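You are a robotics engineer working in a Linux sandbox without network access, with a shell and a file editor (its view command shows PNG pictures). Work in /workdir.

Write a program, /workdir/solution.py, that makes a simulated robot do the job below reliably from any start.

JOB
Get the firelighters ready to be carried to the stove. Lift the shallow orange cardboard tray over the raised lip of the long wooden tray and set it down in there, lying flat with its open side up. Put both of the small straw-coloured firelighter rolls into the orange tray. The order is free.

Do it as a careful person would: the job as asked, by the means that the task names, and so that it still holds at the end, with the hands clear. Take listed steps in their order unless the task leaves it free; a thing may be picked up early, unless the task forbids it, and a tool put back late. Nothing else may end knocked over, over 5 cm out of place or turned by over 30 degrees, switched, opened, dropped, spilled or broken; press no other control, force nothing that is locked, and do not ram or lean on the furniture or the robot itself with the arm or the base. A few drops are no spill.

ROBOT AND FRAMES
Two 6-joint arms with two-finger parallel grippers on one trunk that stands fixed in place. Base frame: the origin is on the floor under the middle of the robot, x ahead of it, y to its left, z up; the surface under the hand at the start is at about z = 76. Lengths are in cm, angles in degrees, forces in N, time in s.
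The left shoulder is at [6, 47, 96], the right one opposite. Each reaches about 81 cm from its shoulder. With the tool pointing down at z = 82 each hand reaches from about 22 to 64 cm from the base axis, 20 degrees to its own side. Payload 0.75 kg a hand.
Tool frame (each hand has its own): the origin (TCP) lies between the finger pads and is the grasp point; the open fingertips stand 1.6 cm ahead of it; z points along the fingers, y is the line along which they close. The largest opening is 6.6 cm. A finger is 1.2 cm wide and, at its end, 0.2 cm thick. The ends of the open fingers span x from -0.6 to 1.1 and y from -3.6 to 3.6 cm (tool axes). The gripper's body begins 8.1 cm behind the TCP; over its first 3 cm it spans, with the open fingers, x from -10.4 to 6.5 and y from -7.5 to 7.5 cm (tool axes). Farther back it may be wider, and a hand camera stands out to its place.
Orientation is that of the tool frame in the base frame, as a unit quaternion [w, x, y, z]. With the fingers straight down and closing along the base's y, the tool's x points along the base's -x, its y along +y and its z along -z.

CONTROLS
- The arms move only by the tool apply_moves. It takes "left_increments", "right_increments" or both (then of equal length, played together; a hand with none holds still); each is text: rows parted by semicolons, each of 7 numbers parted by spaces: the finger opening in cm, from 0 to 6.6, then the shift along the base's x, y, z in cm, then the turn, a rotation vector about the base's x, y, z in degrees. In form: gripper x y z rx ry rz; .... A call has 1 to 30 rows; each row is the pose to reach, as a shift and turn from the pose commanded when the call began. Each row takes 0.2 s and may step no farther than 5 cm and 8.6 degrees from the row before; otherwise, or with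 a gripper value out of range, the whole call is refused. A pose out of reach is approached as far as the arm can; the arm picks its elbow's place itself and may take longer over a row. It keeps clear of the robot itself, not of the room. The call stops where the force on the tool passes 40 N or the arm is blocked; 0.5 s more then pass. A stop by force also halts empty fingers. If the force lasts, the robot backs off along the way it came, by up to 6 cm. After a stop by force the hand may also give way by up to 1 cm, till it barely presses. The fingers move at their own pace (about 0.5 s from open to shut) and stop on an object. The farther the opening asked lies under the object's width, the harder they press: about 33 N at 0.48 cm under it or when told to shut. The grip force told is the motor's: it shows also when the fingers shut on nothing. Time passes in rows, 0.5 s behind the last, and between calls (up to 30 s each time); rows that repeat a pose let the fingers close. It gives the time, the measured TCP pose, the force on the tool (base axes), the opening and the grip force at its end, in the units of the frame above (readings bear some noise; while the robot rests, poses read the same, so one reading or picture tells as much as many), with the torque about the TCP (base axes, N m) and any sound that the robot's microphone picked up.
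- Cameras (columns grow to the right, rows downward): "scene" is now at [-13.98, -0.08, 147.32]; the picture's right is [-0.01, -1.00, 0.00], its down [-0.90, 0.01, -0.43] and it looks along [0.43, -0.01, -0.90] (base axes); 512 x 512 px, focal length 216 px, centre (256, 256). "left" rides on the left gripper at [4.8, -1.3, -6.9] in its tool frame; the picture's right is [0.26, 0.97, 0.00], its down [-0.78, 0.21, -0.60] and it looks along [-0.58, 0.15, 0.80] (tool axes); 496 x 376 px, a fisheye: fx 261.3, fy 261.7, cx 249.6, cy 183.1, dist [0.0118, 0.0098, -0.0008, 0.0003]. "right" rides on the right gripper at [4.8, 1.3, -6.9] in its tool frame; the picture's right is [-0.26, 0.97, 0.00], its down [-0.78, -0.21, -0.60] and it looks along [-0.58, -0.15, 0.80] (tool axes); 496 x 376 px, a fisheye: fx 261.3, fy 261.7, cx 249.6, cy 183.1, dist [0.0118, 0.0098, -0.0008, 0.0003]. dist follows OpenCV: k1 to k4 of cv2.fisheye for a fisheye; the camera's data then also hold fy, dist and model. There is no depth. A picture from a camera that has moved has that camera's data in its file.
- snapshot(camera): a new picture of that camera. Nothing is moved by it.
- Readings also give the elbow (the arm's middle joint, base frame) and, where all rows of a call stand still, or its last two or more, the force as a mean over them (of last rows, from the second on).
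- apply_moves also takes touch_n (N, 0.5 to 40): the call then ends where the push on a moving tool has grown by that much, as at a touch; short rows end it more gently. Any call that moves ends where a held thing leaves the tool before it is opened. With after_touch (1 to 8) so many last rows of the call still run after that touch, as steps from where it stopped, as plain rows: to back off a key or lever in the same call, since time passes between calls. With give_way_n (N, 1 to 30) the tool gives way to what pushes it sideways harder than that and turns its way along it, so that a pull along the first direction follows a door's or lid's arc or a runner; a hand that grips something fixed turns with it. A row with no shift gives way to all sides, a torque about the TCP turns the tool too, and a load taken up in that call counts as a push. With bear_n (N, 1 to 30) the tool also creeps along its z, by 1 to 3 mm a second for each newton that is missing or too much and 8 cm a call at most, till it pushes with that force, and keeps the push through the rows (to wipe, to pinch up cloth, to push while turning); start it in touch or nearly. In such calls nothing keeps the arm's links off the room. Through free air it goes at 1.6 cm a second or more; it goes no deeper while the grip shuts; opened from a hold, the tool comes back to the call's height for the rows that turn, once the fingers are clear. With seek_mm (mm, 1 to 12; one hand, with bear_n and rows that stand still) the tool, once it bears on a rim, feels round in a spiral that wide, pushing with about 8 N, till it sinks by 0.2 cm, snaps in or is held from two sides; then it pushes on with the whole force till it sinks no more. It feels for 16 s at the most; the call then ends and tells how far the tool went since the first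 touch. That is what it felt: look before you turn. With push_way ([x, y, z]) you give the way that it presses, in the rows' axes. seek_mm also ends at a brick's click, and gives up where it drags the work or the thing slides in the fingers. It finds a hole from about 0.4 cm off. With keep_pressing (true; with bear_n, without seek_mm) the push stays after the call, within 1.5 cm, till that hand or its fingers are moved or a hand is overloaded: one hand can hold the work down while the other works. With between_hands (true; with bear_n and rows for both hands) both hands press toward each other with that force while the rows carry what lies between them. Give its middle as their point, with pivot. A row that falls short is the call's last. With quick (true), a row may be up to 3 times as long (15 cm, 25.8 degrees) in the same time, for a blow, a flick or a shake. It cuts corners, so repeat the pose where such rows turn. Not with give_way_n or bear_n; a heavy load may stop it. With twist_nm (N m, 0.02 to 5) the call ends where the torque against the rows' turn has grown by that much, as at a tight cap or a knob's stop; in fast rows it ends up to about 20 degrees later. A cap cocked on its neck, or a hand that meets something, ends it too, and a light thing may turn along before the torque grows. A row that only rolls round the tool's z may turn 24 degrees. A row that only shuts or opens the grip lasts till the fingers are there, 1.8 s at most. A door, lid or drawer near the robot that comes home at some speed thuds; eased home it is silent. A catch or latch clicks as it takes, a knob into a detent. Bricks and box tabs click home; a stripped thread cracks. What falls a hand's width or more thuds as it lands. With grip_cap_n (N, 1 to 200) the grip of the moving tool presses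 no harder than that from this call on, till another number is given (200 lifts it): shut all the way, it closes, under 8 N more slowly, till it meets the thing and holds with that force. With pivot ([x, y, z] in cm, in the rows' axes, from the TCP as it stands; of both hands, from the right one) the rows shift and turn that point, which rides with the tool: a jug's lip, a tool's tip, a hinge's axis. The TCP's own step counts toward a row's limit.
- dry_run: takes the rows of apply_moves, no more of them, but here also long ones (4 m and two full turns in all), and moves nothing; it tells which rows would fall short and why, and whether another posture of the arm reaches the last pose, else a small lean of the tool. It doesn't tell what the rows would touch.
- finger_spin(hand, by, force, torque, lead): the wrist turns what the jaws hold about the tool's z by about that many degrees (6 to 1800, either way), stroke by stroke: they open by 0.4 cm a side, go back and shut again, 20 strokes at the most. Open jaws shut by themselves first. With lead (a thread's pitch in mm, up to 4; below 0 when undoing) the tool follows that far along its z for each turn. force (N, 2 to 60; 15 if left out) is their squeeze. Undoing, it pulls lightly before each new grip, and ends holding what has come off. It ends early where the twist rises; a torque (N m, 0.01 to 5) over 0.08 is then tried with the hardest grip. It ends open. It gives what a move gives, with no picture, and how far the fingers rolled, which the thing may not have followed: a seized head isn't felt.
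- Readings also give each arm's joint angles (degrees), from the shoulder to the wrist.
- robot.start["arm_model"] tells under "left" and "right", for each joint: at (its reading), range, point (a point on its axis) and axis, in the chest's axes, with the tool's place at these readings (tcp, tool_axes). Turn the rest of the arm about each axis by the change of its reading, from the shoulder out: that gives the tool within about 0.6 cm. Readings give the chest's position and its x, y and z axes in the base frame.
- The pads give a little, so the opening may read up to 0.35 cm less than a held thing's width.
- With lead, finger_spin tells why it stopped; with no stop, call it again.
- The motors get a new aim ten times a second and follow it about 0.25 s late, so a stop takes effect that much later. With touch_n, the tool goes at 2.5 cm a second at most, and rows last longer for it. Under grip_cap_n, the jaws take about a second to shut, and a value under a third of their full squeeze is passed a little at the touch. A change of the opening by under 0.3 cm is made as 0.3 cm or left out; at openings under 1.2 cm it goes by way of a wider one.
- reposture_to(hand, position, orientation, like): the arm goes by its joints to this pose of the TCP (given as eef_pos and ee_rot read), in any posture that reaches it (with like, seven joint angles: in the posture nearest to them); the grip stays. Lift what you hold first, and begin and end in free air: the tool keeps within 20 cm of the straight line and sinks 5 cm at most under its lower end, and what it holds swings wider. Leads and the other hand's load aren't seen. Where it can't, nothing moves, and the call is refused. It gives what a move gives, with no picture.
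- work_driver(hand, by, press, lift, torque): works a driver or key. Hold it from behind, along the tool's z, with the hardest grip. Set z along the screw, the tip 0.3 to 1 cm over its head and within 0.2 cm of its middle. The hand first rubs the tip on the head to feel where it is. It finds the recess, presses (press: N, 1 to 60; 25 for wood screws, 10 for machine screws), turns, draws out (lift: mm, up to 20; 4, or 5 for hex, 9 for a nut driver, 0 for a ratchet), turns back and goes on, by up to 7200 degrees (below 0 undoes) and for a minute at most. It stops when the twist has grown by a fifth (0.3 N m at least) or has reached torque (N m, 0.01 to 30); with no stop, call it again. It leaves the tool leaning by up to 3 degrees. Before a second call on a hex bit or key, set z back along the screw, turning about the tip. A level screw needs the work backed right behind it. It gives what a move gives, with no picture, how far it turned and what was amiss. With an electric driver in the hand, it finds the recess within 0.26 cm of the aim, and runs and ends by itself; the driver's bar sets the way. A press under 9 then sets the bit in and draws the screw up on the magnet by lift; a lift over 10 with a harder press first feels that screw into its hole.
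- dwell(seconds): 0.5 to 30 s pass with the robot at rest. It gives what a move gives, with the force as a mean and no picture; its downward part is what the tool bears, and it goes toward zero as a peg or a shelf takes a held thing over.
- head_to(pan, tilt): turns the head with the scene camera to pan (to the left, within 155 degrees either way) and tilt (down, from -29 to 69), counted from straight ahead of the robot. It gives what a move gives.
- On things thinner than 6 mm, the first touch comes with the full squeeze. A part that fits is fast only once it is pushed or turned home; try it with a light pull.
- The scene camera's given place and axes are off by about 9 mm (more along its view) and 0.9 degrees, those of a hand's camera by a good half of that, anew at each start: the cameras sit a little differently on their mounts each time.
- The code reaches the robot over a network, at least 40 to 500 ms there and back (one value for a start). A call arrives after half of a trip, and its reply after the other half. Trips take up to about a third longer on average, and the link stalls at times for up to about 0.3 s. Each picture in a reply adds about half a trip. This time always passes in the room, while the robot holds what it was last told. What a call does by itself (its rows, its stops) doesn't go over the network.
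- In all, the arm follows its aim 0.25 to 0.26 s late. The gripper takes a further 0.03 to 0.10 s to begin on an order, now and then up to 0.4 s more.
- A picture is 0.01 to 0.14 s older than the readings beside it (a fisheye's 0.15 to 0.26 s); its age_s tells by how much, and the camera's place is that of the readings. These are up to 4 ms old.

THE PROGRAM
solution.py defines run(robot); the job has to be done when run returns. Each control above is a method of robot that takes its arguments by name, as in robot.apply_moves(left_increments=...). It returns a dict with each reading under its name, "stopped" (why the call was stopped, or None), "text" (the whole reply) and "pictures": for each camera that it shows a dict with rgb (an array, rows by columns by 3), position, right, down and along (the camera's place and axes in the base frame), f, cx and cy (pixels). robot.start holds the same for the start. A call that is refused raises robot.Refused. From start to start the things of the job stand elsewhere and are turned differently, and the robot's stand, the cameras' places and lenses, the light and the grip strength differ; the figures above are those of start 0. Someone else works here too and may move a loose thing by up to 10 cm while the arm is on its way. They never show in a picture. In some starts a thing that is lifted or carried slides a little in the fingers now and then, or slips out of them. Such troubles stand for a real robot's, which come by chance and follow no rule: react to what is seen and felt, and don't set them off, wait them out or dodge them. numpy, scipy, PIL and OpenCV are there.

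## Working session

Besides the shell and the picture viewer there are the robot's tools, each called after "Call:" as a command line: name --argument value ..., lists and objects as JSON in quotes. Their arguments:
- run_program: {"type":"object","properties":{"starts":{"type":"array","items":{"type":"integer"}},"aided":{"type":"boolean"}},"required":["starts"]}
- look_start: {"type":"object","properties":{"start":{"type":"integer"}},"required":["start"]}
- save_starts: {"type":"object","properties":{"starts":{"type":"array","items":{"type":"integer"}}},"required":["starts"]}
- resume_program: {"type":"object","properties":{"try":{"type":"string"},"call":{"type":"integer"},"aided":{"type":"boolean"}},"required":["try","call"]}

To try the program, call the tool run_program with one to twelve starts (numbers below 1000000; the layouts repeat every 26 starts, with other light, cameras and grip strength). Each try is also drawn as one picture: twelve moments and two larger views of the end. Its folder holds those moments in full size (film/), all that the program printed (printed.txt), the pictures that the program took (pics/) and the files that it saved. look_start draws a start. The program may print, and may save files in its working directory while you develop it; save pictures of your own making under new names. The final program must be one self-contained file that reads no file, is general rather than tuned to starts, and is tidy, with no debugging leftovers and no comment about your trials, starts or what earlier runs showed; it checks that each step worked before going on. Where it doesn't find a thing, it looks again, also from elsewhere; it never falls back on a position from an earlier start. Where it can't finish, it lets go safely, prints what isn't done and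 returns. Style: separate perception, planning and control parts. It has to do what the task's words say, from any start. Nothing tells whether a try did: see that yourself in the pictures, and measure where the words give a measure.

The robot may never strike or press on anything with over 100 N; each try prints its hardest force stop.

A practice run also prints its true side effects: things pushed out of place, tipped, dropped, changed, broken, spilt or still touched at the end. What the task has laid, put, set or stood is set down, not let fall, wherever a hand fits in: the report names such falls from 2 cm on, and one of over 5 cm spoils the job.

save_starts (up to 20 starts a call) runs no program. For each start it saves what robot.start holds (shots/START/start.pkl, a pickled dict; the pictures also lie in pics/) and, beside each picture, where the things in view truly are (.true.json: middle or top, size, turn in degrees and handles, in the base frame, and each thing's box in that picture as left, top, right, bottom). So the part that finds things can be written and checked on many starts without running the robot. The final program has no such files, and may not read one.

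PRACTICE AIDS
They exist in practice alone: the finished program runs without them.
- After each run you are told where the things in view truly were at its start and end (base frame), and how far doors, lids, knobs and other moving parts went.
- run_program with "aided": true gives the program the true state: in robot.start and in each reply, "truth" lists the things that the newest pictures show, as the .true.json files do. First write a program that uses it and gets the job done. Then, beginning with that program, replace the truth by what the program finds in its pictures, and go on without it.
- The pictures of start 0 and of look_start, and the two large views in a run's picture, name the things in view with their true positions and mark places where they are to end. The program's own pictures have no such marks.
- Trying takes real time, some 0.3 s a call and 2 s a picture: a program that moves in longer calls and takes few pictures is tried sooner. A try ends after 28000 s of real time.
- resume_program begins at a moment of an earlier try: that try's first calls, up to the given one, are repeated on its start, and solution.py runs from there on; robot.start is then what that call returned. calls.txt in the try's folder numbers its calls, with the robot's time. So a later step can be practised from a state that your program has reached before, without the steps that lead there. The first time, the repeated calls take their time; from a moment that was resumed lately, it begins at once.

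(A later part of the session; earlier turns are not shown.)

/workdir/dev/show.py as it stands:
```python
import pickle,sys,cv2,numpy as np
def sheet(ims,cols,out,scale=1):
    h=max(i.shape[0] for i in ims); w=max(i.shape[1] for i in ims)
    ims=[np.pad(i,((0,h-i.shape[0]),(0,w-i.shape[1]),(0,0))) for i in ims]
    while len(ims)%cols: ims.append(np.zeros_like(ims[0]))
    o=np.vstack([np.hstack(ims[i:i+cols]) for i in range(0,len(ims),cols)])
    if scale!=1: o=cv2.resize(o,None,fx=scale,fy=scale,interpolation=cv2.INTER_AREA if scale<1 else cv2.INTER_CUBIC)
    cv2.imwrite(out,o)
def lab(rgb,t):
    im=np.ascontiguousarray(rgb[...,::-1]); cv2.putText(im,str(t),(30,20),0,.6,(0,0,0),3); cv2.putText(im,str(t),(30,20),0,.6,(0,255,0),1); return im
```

```bash
cd /workdir && cat dev/raw.py; ls runs/019_start60/pics | head -80; ls runs/019_start60; cat src/5_job.py
```

```text
"""sheet of the pictures that a run's program took: RUN a b"""
import sys,glob,os; sys.path.insert(0,'/workdir/dev')
from show import *
import cv2
r=glob.glob(f'/workdir/runs/*{sys.argv[1]}')[-1]; a,b=map(int,sys.argv[2:4]); cams=sys.argv[4:] or ['left','right']
ims=[]
for f in sorted(glob.glob(r+'/pics/*.png')):
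    i,c=os.path.basename(f)[:-4].split('_')
    if a<=int(i)<=b and c in cams:
        im=cv2.imread(f)[...,::-1].copy()
        ims.append(lab(im if c!='scene' else cv2.resize(im[110:298,132:380],(496,376),interpolation=cv2.INTER_CUBIC),f'{i}{c[0]}'))
sheet(ims,4,'/workdir/v/a.png',.75)
000_left.json
000_left.png
000_right.json
000_right.png
000_scene.json
000_scene.png
005_scene.json
005_scene.png
008_right.json
008_right.png
010_right.json
010_right.png
015_right.json
015_right.png
017_right.json
017_right.png
018_scene.json
018_scene.png
020_right.json
020_right.png
021_scene.json
021_scene.png
023_right.json
023_right.png
028_scene.json
028_scene.png
032_left.json
032_left.png
034_left.json
034_left.png
045_scene.json
045_scene.png
049_left.json
049_left.png
051_left.json
051_left.png
056_left.json
056_left.png
059_left.json
059_left.png
060_scene.json
060_scene.png
062_left.json
062_left.png
063_scene.json
063_scene.png
065_left.json
065_left.png
070_left.json
070_left.png
074_scene.json
074_scene.png
076_left.json
076_left.png
079_left.json
079_left.png
085_left.json
085_left.png
087_left.json
087_left.png
093_left.json
093_left.png
097_scene.json
097_scene.png
101_left.json
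101_left.png
103_left.json
103_left.png
109_left.json
109_left.png
111_left.json
111_left.png
118_left.json
118_left.png
122_scene.json
122_scene.png
calls.txt
film
film.png
pics
printed.txt
solution.py


# ======================================================================================
# Control: the job
# ======================================================================================

MAX_ROUNDS = 22
HEAD_POSES = ((0, 55), (0, 66), (18, 50), (-18, 50))
CLEAR_Z = 89.0                  # at this height the hand is clear of the things of the job
FIRST_LOOK, LAST_LOOK = 9.0, 3.3    # heights over a grasp or a place from which the hand checks its aim
INSPECT_LOOK, SEARCH_LOOK = 12.5, 17.5    # heights over the carton, and over unknown ground
MISHAPS = (Setback, ValueError, IndexError)    # the last two come from pictures that fit nothing
MAX_OFFSET, MAX_DRIFT = 5.5, 2.8    # between the head camera and the arms; its change from one look to the next


def parking_pose(hand):
    """Beside the table's middle, out of the head camera's way."""
    return pose((24.0, 38.0 if hand == "left" else -38.0, 103.0)) @ POINTING_DOWN


def miss(tool, target, along, across, skew):
    """How far the tool is beside its target or turned off it, as a share of what is allowed."""
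    error = difference(tool, target)
    x, y, _ = (error[:3] * (1, 1, 0)) @ tool[:3, :3]
    return max(abs(x) / along, abs(y) / across, abs(error[5]) / skew)


class Job:
    def __init__(self, robot):
        self.link = Link(robot)
        self.arms = {hand: Arm(self.link, hand) for hand in HANDS}
        self.cameras = Cameras(self.link)
        self.scene = Scene()
        self.failed_grasps = []
        self.registered = False     # whether the link's offset has been measured
        self.head_pose = None
        self.searches = 0

    @property
    def planner(self):
        reaches = {hand: arm.reach for hand, arm in self.arms.items()}
        return Planner(reaches, self.link.offset, self.scene, self.failed_grasps)

    def run(self):
        """Tells what is left undone."""
        for _ in range(MAX_ROUNDS):
            try:
                self.withdraw()
                if not self.survey():
                    return ["the wooden tray and the orange tray were not both found"]
                if self.scene.disturbed and self.scene.carton_at_tray:
                    self.inspect()
                elif not self.scene.left_to_do:
                    return []
                elif transfer := self.planner.next_transfer():
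                    self.move(transfer)
                elif not self.search():
                    break
            except MISHAPS as mishap:
                print(f"Looking again: {mishap}")
        return self.scene.left_to_do or ["the result could not be checked"]

    def withdraw(self, but=None):
        """Open the hands and take them out of the way."""
        for arm in self.arms.values():
            if arm is not but and norm(arm.reading[:3, 3] - parking_pose(arm.hand)[:3, 3]) > 4.0:
                arm.rise(CLEAR_Z)
                arm.opening = WIDE_OPEN
                arm.follow([parking_pose(arm.hand)], TRAVEL_STEP)

    # ---- looking ----

    def survey(self):
        """Look over the table, from other head poses if something is missing."""
        for head_pose in HEAD_POSES:
            if head_pose != self.head_pose:
                self.link.call("head_to", pan=head_pose[0], tilt=head_pose[1])
                self.head_pose = head_pose
            found = self.scene.survey(self.cameras.head_view())
            note('survey', self)
            if found and len(self.scene.packed + self.scene.loose) >= ROLL_COUNT - self.scene.disturbed:
                return True
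        return found

    def register(self, expected, seen, drift=MAX_DRIFT):
        """Take the step from where a thing was expected to where the hand finds it into the offset.

        Tells whether that step was small enough; if not, the thing has been moved.
        """
        step = (seen.centre - expected.centre) * (1, 1, 0)
        if norm(self.link.offset + step) > MAX_OFFSET or self.registered and norm(step) > drift:
            self.registered = False
            return False
        self.link.offset = self.link.offset + step
        self.registered = True
        seen.pose = shifted(seen.pose, -step)
        return True

    def sight_carton(self, view, held_roll=None):
        """Measure the carton with a hand camera. Tells whether it is where it was expected."""
        scene = self.scene
        seen = (carton_under_roll(view, scene.carton, scene.tray, held_roll) if held_roll
                else carton_in_sight(view, scene.carton, scene.tray))
        note('carton', self, seen)
        if seen is None:
            scene.carton.measured = False
            return False
        flat = lying(CARTON, *seen.centre[:2], seen.yaw, scene.tray)
        if seen.tilt < LEVEL and seen.centre[2] < flat.centre[2] + 2.0:
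            seen = flat
        in_place = (seen is not flat and scene.carton_flat) or self.register(scene.carton, seen)
        scene.move_carton(replace(seen, measured=True))
        return in_place

    def sight_roll(self, view, roll):
        """Measure a roll with a hand camera. Tells whether it is where it was expected."""
        rolls = [seen for seen in rolls_in_sight(view, roll.centre, roll)
                 if all(norm(seen.centre - packed.centre) > 1.5 for packed in self.scene.packed)]
        seen = min(rolls, key=lambda seen: norm(seen.centre - roll.centre), default=None)
        note('roll', self, seen, roll)
        if seen is not None:
            seen = seen.facing_like(roll)
            turned = roll.measured and abs(wrapped(seen.yaw - roll.yaw)) > 30
            if not turned and self.register(roll, seen):
                roll.pose, roll.measured = seen.pose, True
                return True
        self.scene.doubted.append(roll.centre)
        roll.measured = False
        return False

    def look_at(self, thing, height):
        """Bring a hand camera over a thing; gives its view, or None if no hand gets there."""
        choice = self.planner.viewpoint(thing, height, {hand: arm.pose for hand, arm in self.arms.items()})
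        if choice is None:
            return None
        arm, tool = self.arms[choice[0]], choice[1]
        self.withdraw(but=arm)
        arm.rise(tool[2, 3] - 1.0)
        arm.opening = WIDE_OPEN
        arm.go(tool)
        return self.cameras.hand_view(arm)

    def inspect(self):
        """See from close by how the carton lies and which rolls are in it."""
        scene = self.scene
        view = self.look_at(scene.carton, INSPECT_LOOK)
        offset = self.link.offset
        if view is None or not self.sight_carton(view):
            raise Setback("the orange tray is not where it was expected")
        view.eye = view.eye + offset - self.link.offset
        if scene.carton.tilt < LEVEL:
            scene.sort_rolls(view)
        scene.disturbed = False
        note('inspect', self)

    def search(self):
        """Look with the hand cameras where the head camera cannot see. Tells whether that was worth trying."""
        scene = self.scene
        self.searches += 1
        if self.searches > 3:
            return False
        scene.loose = []
        spots = [roll.centre for roll in scene.maybe]
        spots += [scene.tray.centre + side * scene.tray.pose[:3, 0] for side in (-8, 8)]
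        spots += [np.array([x, y]) for x, y in product((26, 42), (16, 0, -16))]
        self.inspect()
        for x, y, *_ in spots:
            if len(scene.packed + scene.loose) >= ROLL_COUNT:
                break
            spot = lying(ROLL, x, y, 90, scene.tray)
            if view := self.look_at(spot, SEARCH_LOOK):
                seen = [replace(lying(ROLL, *roll.centre[:2], roll.yaw, scene.tray), measured=True)
                        for roll in rolls_in_sight(view, spot.centre) if not scene.carton.surrounds(roll.centre, 1.0)]
                scene.set_loose(scene.loose + seen)
        return True

    # ---- handling ----

    def move(self, transfer):
        """Pick a thing up and set it down at its place, or else back where it was."""
        arm, thing = self.arms[transfer.hand], transfer.thing
        note('plan', self, transfer)
        try:
            self.come_over(arm, transfer)
        except Setback:
            self.failed_grasps.append(thing.pose @ transfer.grasp)
            raise
        origin = thing.pose
        try:
            self.grasp(arm, transfer)
            self.bring(arm, transfer)
        except MISHAPS:
            self.put_back(arm, replace(transfer, place=origin))
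            raise
        finally:
            arm.grip(max(arm.opening, HANDLING[thing.shape].release))
            self.scene.disturbed, thing.measured = True, False
        if thing is self.scene.carton:
            self.scene.move_carton(Thing(CARTON, transfer.place))
        else:
            self.scene.loose.remove(thing)
            self.scene.packed += [Thing(ROLL, transfer.place)] if transfer.container else []
        if transfer.container:
            self.inspect()

    def put_back(self, arm, transfer):
        """Set down what the hand may still hold, so that it does not fall when the fingers open."""
        for _ in range(3):
            with suppress(*MISHAPS):
                if self.holds(arm, transfer.thing):
                    self.carry(arm, transfer)
                    self.lower(arm, transfer)
                return

    def come_over(self, arm, transfer):
        """Bring the fingers just over the grasp, correcting by sight."""
        thing = transfer.thing

        def over(height):
            return shifted(thing.pose @ transfer.grasp, height * UP)

        def sight():
            view = self.cameras.hand_view(arm)
            if not (self.sight_carton(view) if thing.shape is CARTON else self.sight_roll(view, thing)):
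                raise Setback(f"the {thing.shape.name} is not where it was expected")

        arm.opening = WIDE_OPEN
        toward_camera = pose((1.5, 0, 0))
        arm.come_down(over(FIRST_LOOK) @ toward_camera, TRAVEL_STEP)
        sight()
        if not self.planner.holds_good(transfer):
            raise Setback(f"the {thing.shape.name} needs another grasp")
        arm.opening = transfer.opening
        for _ in range(4):
            arm.come_down(over(LAST_LOOK))
            sight()
            note('aim', self, difference(arm.pose, over(LAST_LOOK)))
            off = miss(arm.pose, over(LAST_LOOK), 0.9, 0.13 * transfer.opening, HANDLING[thing.shape].skew)
            if off < 1.0:
                return
        if off > 2.0:
            raise Setback(f"the hand does not get over the {thing.shape.name}")

    def holds(self, arm, thing):
        least, most = HANDLING[thing.shape].held
        return arm.opening == 0 and least < arm.gap < most

    def grasp(self, arm, transfer):
        thing, handling = transfer.thing, HANDLING[transfer.thing.shape]
        target = thing.pose @ transfer.grasp
        short = arm.settle(target)
        note('settled', self, short)
        if short < 0.7:
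            arm.grip(0, grip_cap_n=handling.squeeze)
            if arm.gap > handling.held[1]:    # the fingertips drag on the ground
                arm.rise(arm.height + 0.4)
                arm.grip(0)
        if not self.holds(arm, thing):
            self.failed_grasps.append(target)
            raise Setback(f"the fingers did not get the {thing.shape.name}")
        transfer.grasp = np.linalg.inv(thing.pose) @ shifted(target, (arm.height - target[2, 3]) * UP)

    def load(self, arm, transfer, view=None):
        """Where the held thing is now. Puts the transfer's grasp right if it has slid in the fingers."""
        shape, tool = transfer.thing.shape, arm.pose
        if not self.holds(arm, transfer.thing):
            raise Setback(f"the {shape.name} has slipped out of the fingers")
        load = Thing(shape, tool @ np.linalg.inv(transfer.grasp))
        if view is None:
            return load
        if shape is ROLL:
            load = slid_roll(view, load, tool)
            transfer.grasp = np.linalg.inv(load.pose) @ tool
        elif seen := held_carton(view, load, tool):
            load = seen
            pinch = transform(tool, FINGERTIP[None] - 0.6 * UP)[0]
            transfer.grasp = np.linalg.inv(load.levelled(pinch)) @ tool
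        note('load', self, load, transfer)
        return load

    def carry(self, arm, transfer):
        """Lift the load over everything in its way and take it over its place."""
        load = self.load(arm, transfer)
        for _ in range(3):
            height = self.planner.carrying_height(transfer, arm.pose, np.linalg.inv(arm.pose) @ load.pose)
            if arm.height > height - 0.4:
                break
            arm.rise(height)
            load = self.load(arm, transfer, self.cameras.hand_view(arm) if load.shape is CARTON else None)
        target = transfer.place @ transfer.grasp
        arm.go(shifted(target, (max(arm.command[2, 3] + arm.trail[2], height) - target[2, 3]) * UP), CARRY_STEP)

    def sight_place(self, arm, transfer):
        """Measure the load against its container. Gives the load, or None if the container has been moved."""
        scene, container = self.scene, transfer.container
        view = self.cameras.hand_view(arm)
        load = self.load(arm, transfer, view)
        within = np.linalg.inv(container.pose) @ transfer.place if container else None
        if container is scene.carton:
            if not self.sight_carton(view, load):
                scene.follow_tray(self.cameras.head_view())
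                return None
        else:
            head_view = self.cameras.head_view()
            if scene.follow_tray(head_view):
                return None
            seen = carried_carton(head_view, load) if container else None
            note('carried', self, seen, load)
            if seen:
                self.register(seen, load, drift=np.inf)
        if container:
            transfer.place = container.pose @ within
        return load

    def line_up(self, arm, transfer):
        """Bring the load just over its place, correcting by sight. Tells whether that place is still there."""
        handling = HANDLING[transfer.thing.shape]
        for look in range(5):
            load = self.sight_place(arm, transfer)
            if load is None:
                return False
            target = transfer.place @ transfer.grasp
            note('over', self, difference(arm.pose, target))
            off = miss(arm.pose, target, handling.leeway, handling.leeway, handling.skew)
            if (look > 0 and off < 1.0) or look == 4:
                return off < 1.8
            height = target[2, 3] + LAST_LOOK
            if transfer.container is self.scene.tray:
                height = arm.height + RIM_Z + 1.0 - load.corners[:, 2].min()
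            arm.come_down(shifted(target, (height - target[2, 3]) * UP))

    def lower(self, arm, transfer):
        """Lower the load onto its place. Tells how much higher than that it has come to rest."""
        short = arm.settle(shifted(transfer.place @ transfer.grasp, -0.2 * UP))
        note('lowered', self, short)
        return short

    def bring(self, arm, transfer):
        """Carry the load to its place till it rests there; the fingers stay shut."""
        for attempt in range(5):
            self.carry(arm, transfer)
            if not self.line_up(arm, transfer):
                transfer.place = self.planner.other_place(transfer)
                if transfer.place is None:
                    break
            elif self.lower(arm, transfer) < 1.0 + 0.4 * attempt:
                if transfer.thing.shape is ROLL or not self.holds(arm, transfer.thing):
                    return
                if self.load(arm, transfer, self.cameras.hand_view(arm)).tilt < 1.5 * LEVEL:
                    return
        raise Setback(f"the {transfer.thing.shape.name} does not come to rest at its place")


def run(robot):
    job = Job(robot)
    undone = job.run()
    try:
        job.withdraw()
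    except Setback as setback:
        undone.append(f"the hands are not clear: {setback}")
    if undone:
        print("Not done: " + "; ".join(undone))
    else:
        print("Done: the orange tray lies in the wooden tray with both rolls in it.")
```

```bash
cd /workdir && python dev/raw.py 019_start60 20 62 left right scene && cat src/4_arm.py
```

```text
# ======================================================================================
# Control: the arms
# ======================================================================================

ROWS_PER_CALL = 21
TRAVEL_STEP, CARRY_STEP, FINE_STEP = 3.5, 2.5, 0.6    # longest shift of a row
TURN_STEP = 8.0
RISE_LAG = 2.4          # friction keeps a rising tool about this far below its command
RUN_UP = 3.5
TOUCH_N = 24.0          # friction alone changes the force reading by nearly this much
BEARING_N = 10.0        # an upward force that friction does not explain


class Setback(Exception):
    """A step did not work out; the table has to be looked at anew."""


class Link:
    """The robot's controls, and its newest readings."""

    def __init__(self, robot):
        self.robot, self.readings = robot, robot.start
        self.offset = np.zeros(3)    # from where the head camera places a thing to where the arms find it

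    def call(self, control, **arguments):
        try:
            reply = getattr(self.robot, control)(**arguments)
        except self.robot.Refused as refusal:
            raise Setback(f"{control} was refused: {refusal}") from refusal
        if "left_eef_pos" in reply:
            self.readings = reply
        return reply

    def picture(self, camera):
        return self.call("snapshot", camera=camera)["pictures"][camera]


class Arm:
    """Moves one tool to poses in the scene's frame, allowing for the way it trails its command."""

    def __init__(self, link, hand):
        self.link, self.hand = link, hand
        self.reach = Reach(link.readings["arm_model"][hand], np.array(link.readings["chest position"]))
        self.command = self.reading
        self.opening = WIDE_OPEN
        self.trail = np.zeros(6)    # from the command to the tool, as last seen after coming down

    @property
    def reading(self):
        w, x, y, z = self.link.readings[f"{self.hand}_ee_rot"]
        turn = Rotation.from_quat([x, y, z, w]).as_rotvec(degrees=True)
        return pose(self.link.readings[f"{self.hand}_eef_pos"], turn)

    @property
    def pose(self):
        return shifted(self.reading, -self.link.offset)

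    @property
    def height(self):
        return self.pose[2, 3]

    @property
    def gap(self):
        return self.link.readings[f"{self.hand}_finger_gap"]

    @property
    def lift_force(self):
        return self.link.readings[f"{self.hand}_contact_force"][2]

    def rows(self, poses):
        steps = (difference(self.command, target) for target in poses)
        text = "; ".join(" ".join(f"{value:.3f}" for value in (self.opening, *step)) for step in steps)
        return {f"{self.hand}_increments": text}

    def leg(self, start, end, step):
        """Poses for the rows from start to end, easing in and out."""
        probe = self.reach.way(start, end, np.linspace(0, 1, 13))
        parts = np.array([difference(a, b) for a, b in zip(probe, probe[1:])])
        count = 12 * max(norm(parts[:, :3]).max() / step, norm(parts[:, 3:]).max() / TURN_STEP)
        speeds = np.concatenate([[0.35, 0.7], np.ones(max(int(np.ceil(count - 2.1)), 0)), [0.7, 0.35]])
        return self.reach.way(start, end, np.cumsum(speeds) / speeds.sum())

    def follow(self, stations, step, **options):
        """Lead the command from station to station. Tells whether it got to the last."""
        stations = self.reach.eased(np.array(stations))
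        way = np.concatenate([self.leg(start, end, step) for start, end in zip([self.command, *stations], stations)])
        for poses in np.array_split(way, int(np.ceil(len(way) / ROWS_PER_CALL))):
            reply = self.link.call("apply_moves", **self.rows(poses), **options)
            stop = reply["stopped"] or ""
            if not stop and "out of reach" not in reply["text"]:
                self.command = poses[-1]
                continue
            rests = [self.reading] if "now the measured" in stop else [self.command, *poses]
            self.command = min(rests, key=lambda rest: norm(difference(rest, self.reading) / [1, 1, 1, 10, 10, 10]))
            if "held thing" in stop and self.gap > SHUT:    # it has only shifted in the fingers
                return self.follow(stations, step, **options)
            if stop and "touch_n" not in options:
                raise Setback(f"the {self.hand} hand was {stop}")
            return False
        return True

    def command_for(self, target):
        return displaced(shifted(target, self.link.offset), -self.trail)

    def go(self, target, step=TRAVEL_STEP):
        self.follow([self.command_for(target)], step)

    def come_down(self, target, step=CARRY_STEP, run_up=RUN_UP, **options):
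        """Arrive from straight above, so that friction leaves the tool off its command as it did the last time."""
        command = self.command_for(target)
        if self.follow([shifted(command, run_up * UP), command] if run_up else [command], step, **options):
            self.trail = difference(self.command, self.reading)

    def settle(self, target):
        """Come down slowly to the target, or till the tool bears on something. Tells the height left."""
        for options in 2 * [{"touch_n": TOUCH_N}] + 3 * [{}]:    # friction may end a move like a touch
            self.come_down(target, FINE_STEP, run_up=0, **options)
            if self.height < target[2, 3] + 0.35 or self.lift_force > BEARING_N:
                break
        return self.height - target[2, 3]

    def rise(self, height, step=CARRY_STEP):
        """Go straight up to at least this height, as far as the arm reaches."""
        for _ in range(3):
            missing = height - self.height
            by = max(height + RISE_LAG - self.command[2, 3], missing)
            if missing < 0.3 or not self.follow([shifted(self.command, by * UP)], step):
                break

    def grip(self, opening, **options):
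        self.opening = opening
        self.link.call("apply_moves", **self.rows([self.command]), **options)
```

View /workdir/v/a.png

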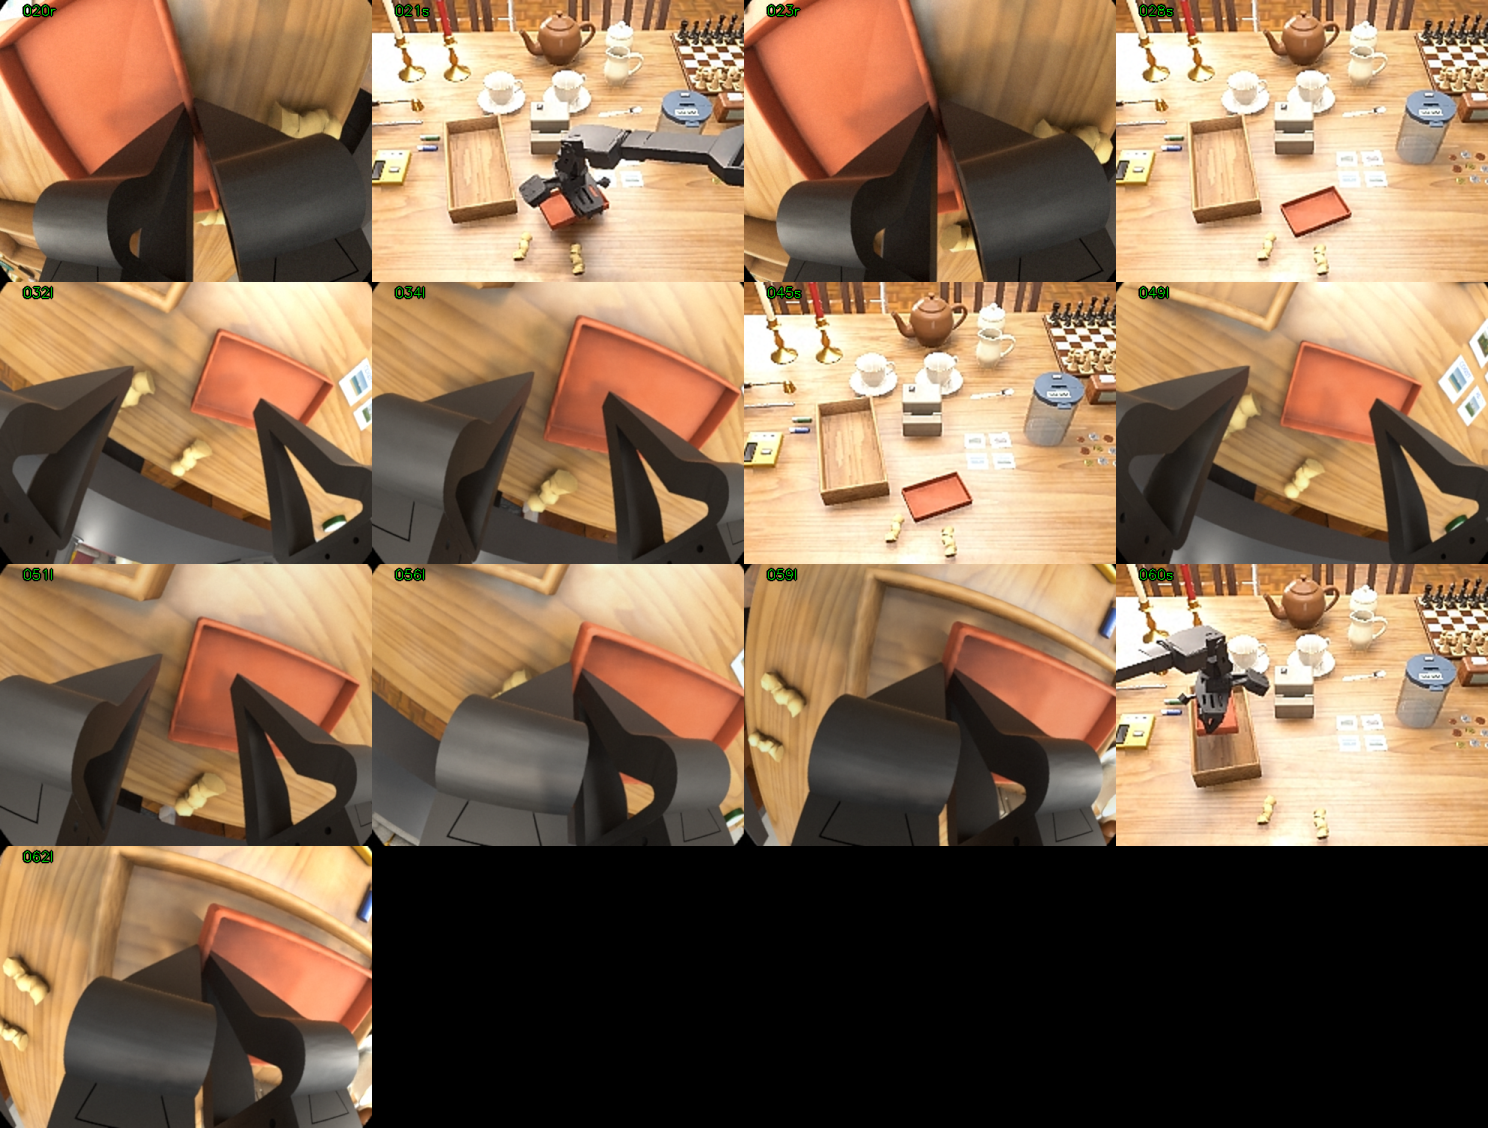

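View /workdir/runs/019_start61/film.png

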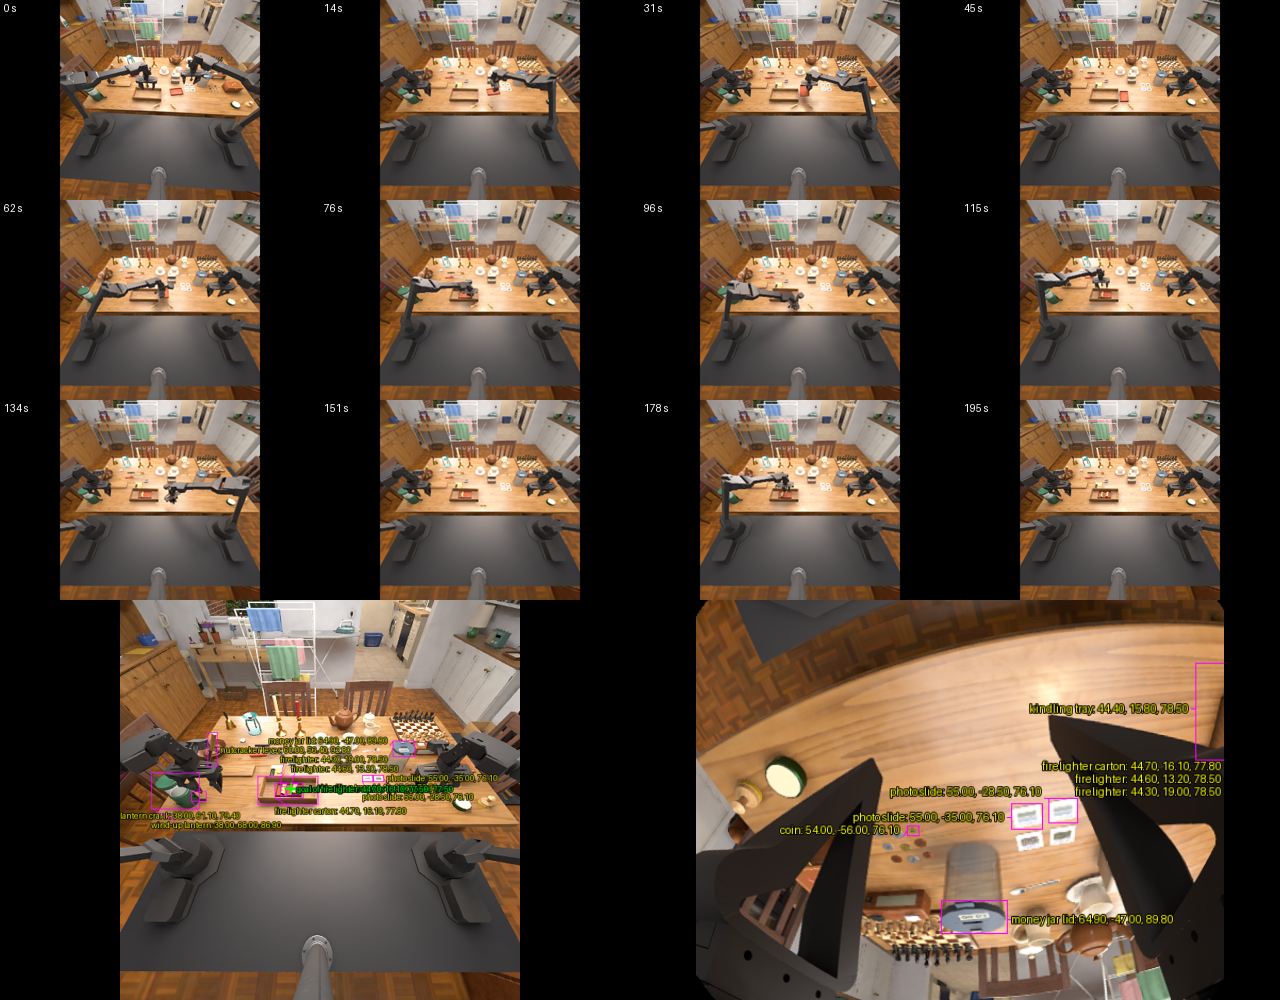

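View /workdir/runs/019_start63/film.png

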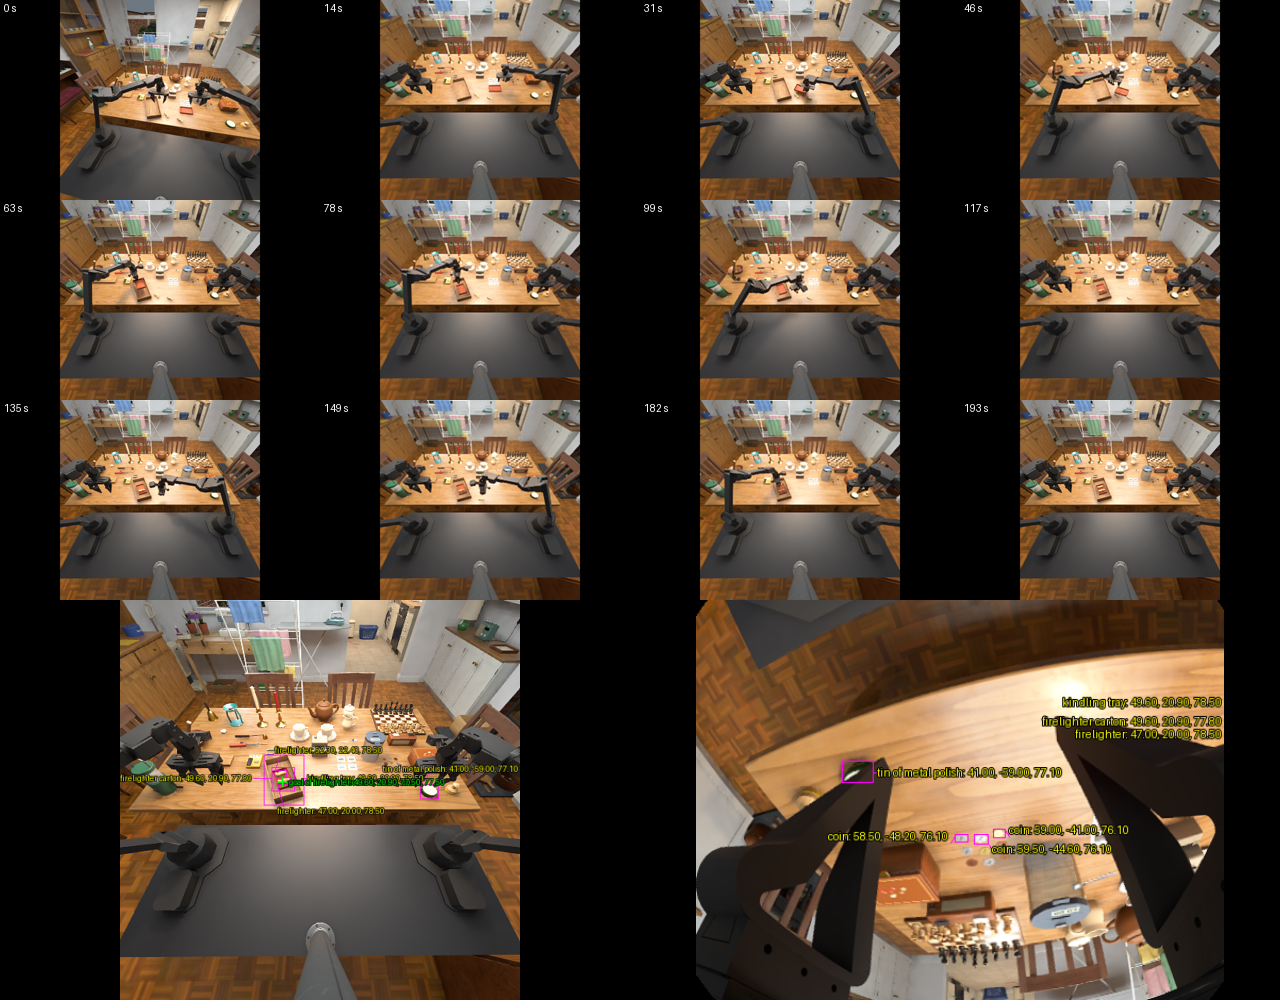

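```bash
cd /workdir && python - <<'E'
import glob,cv2,numpy as np
ims=[]
for s in range(56,68):
    r=f'runs/019_start{s}'
    f=sorted(glob.glob(r+'/pics/*_left.png')+glob.glob(r+'/pics/*_right.png'))[-1]
    im=cv2.imread(f); cv2.putText(im,str(s),(8,24),0,.8,(0,255,0),2); ims.append(cv2.resize(im,None,fx=.75,fy=.75,interpolation=cv2.INTER_AREA))
cv2.imwrite('v/ends.png',np.vstack([np.hstack(ims[i:i+4]) for i in (0,4,8)]))
E
cmp solution.py runs/019_start67/solution.py && echo same
```

```text
same
```

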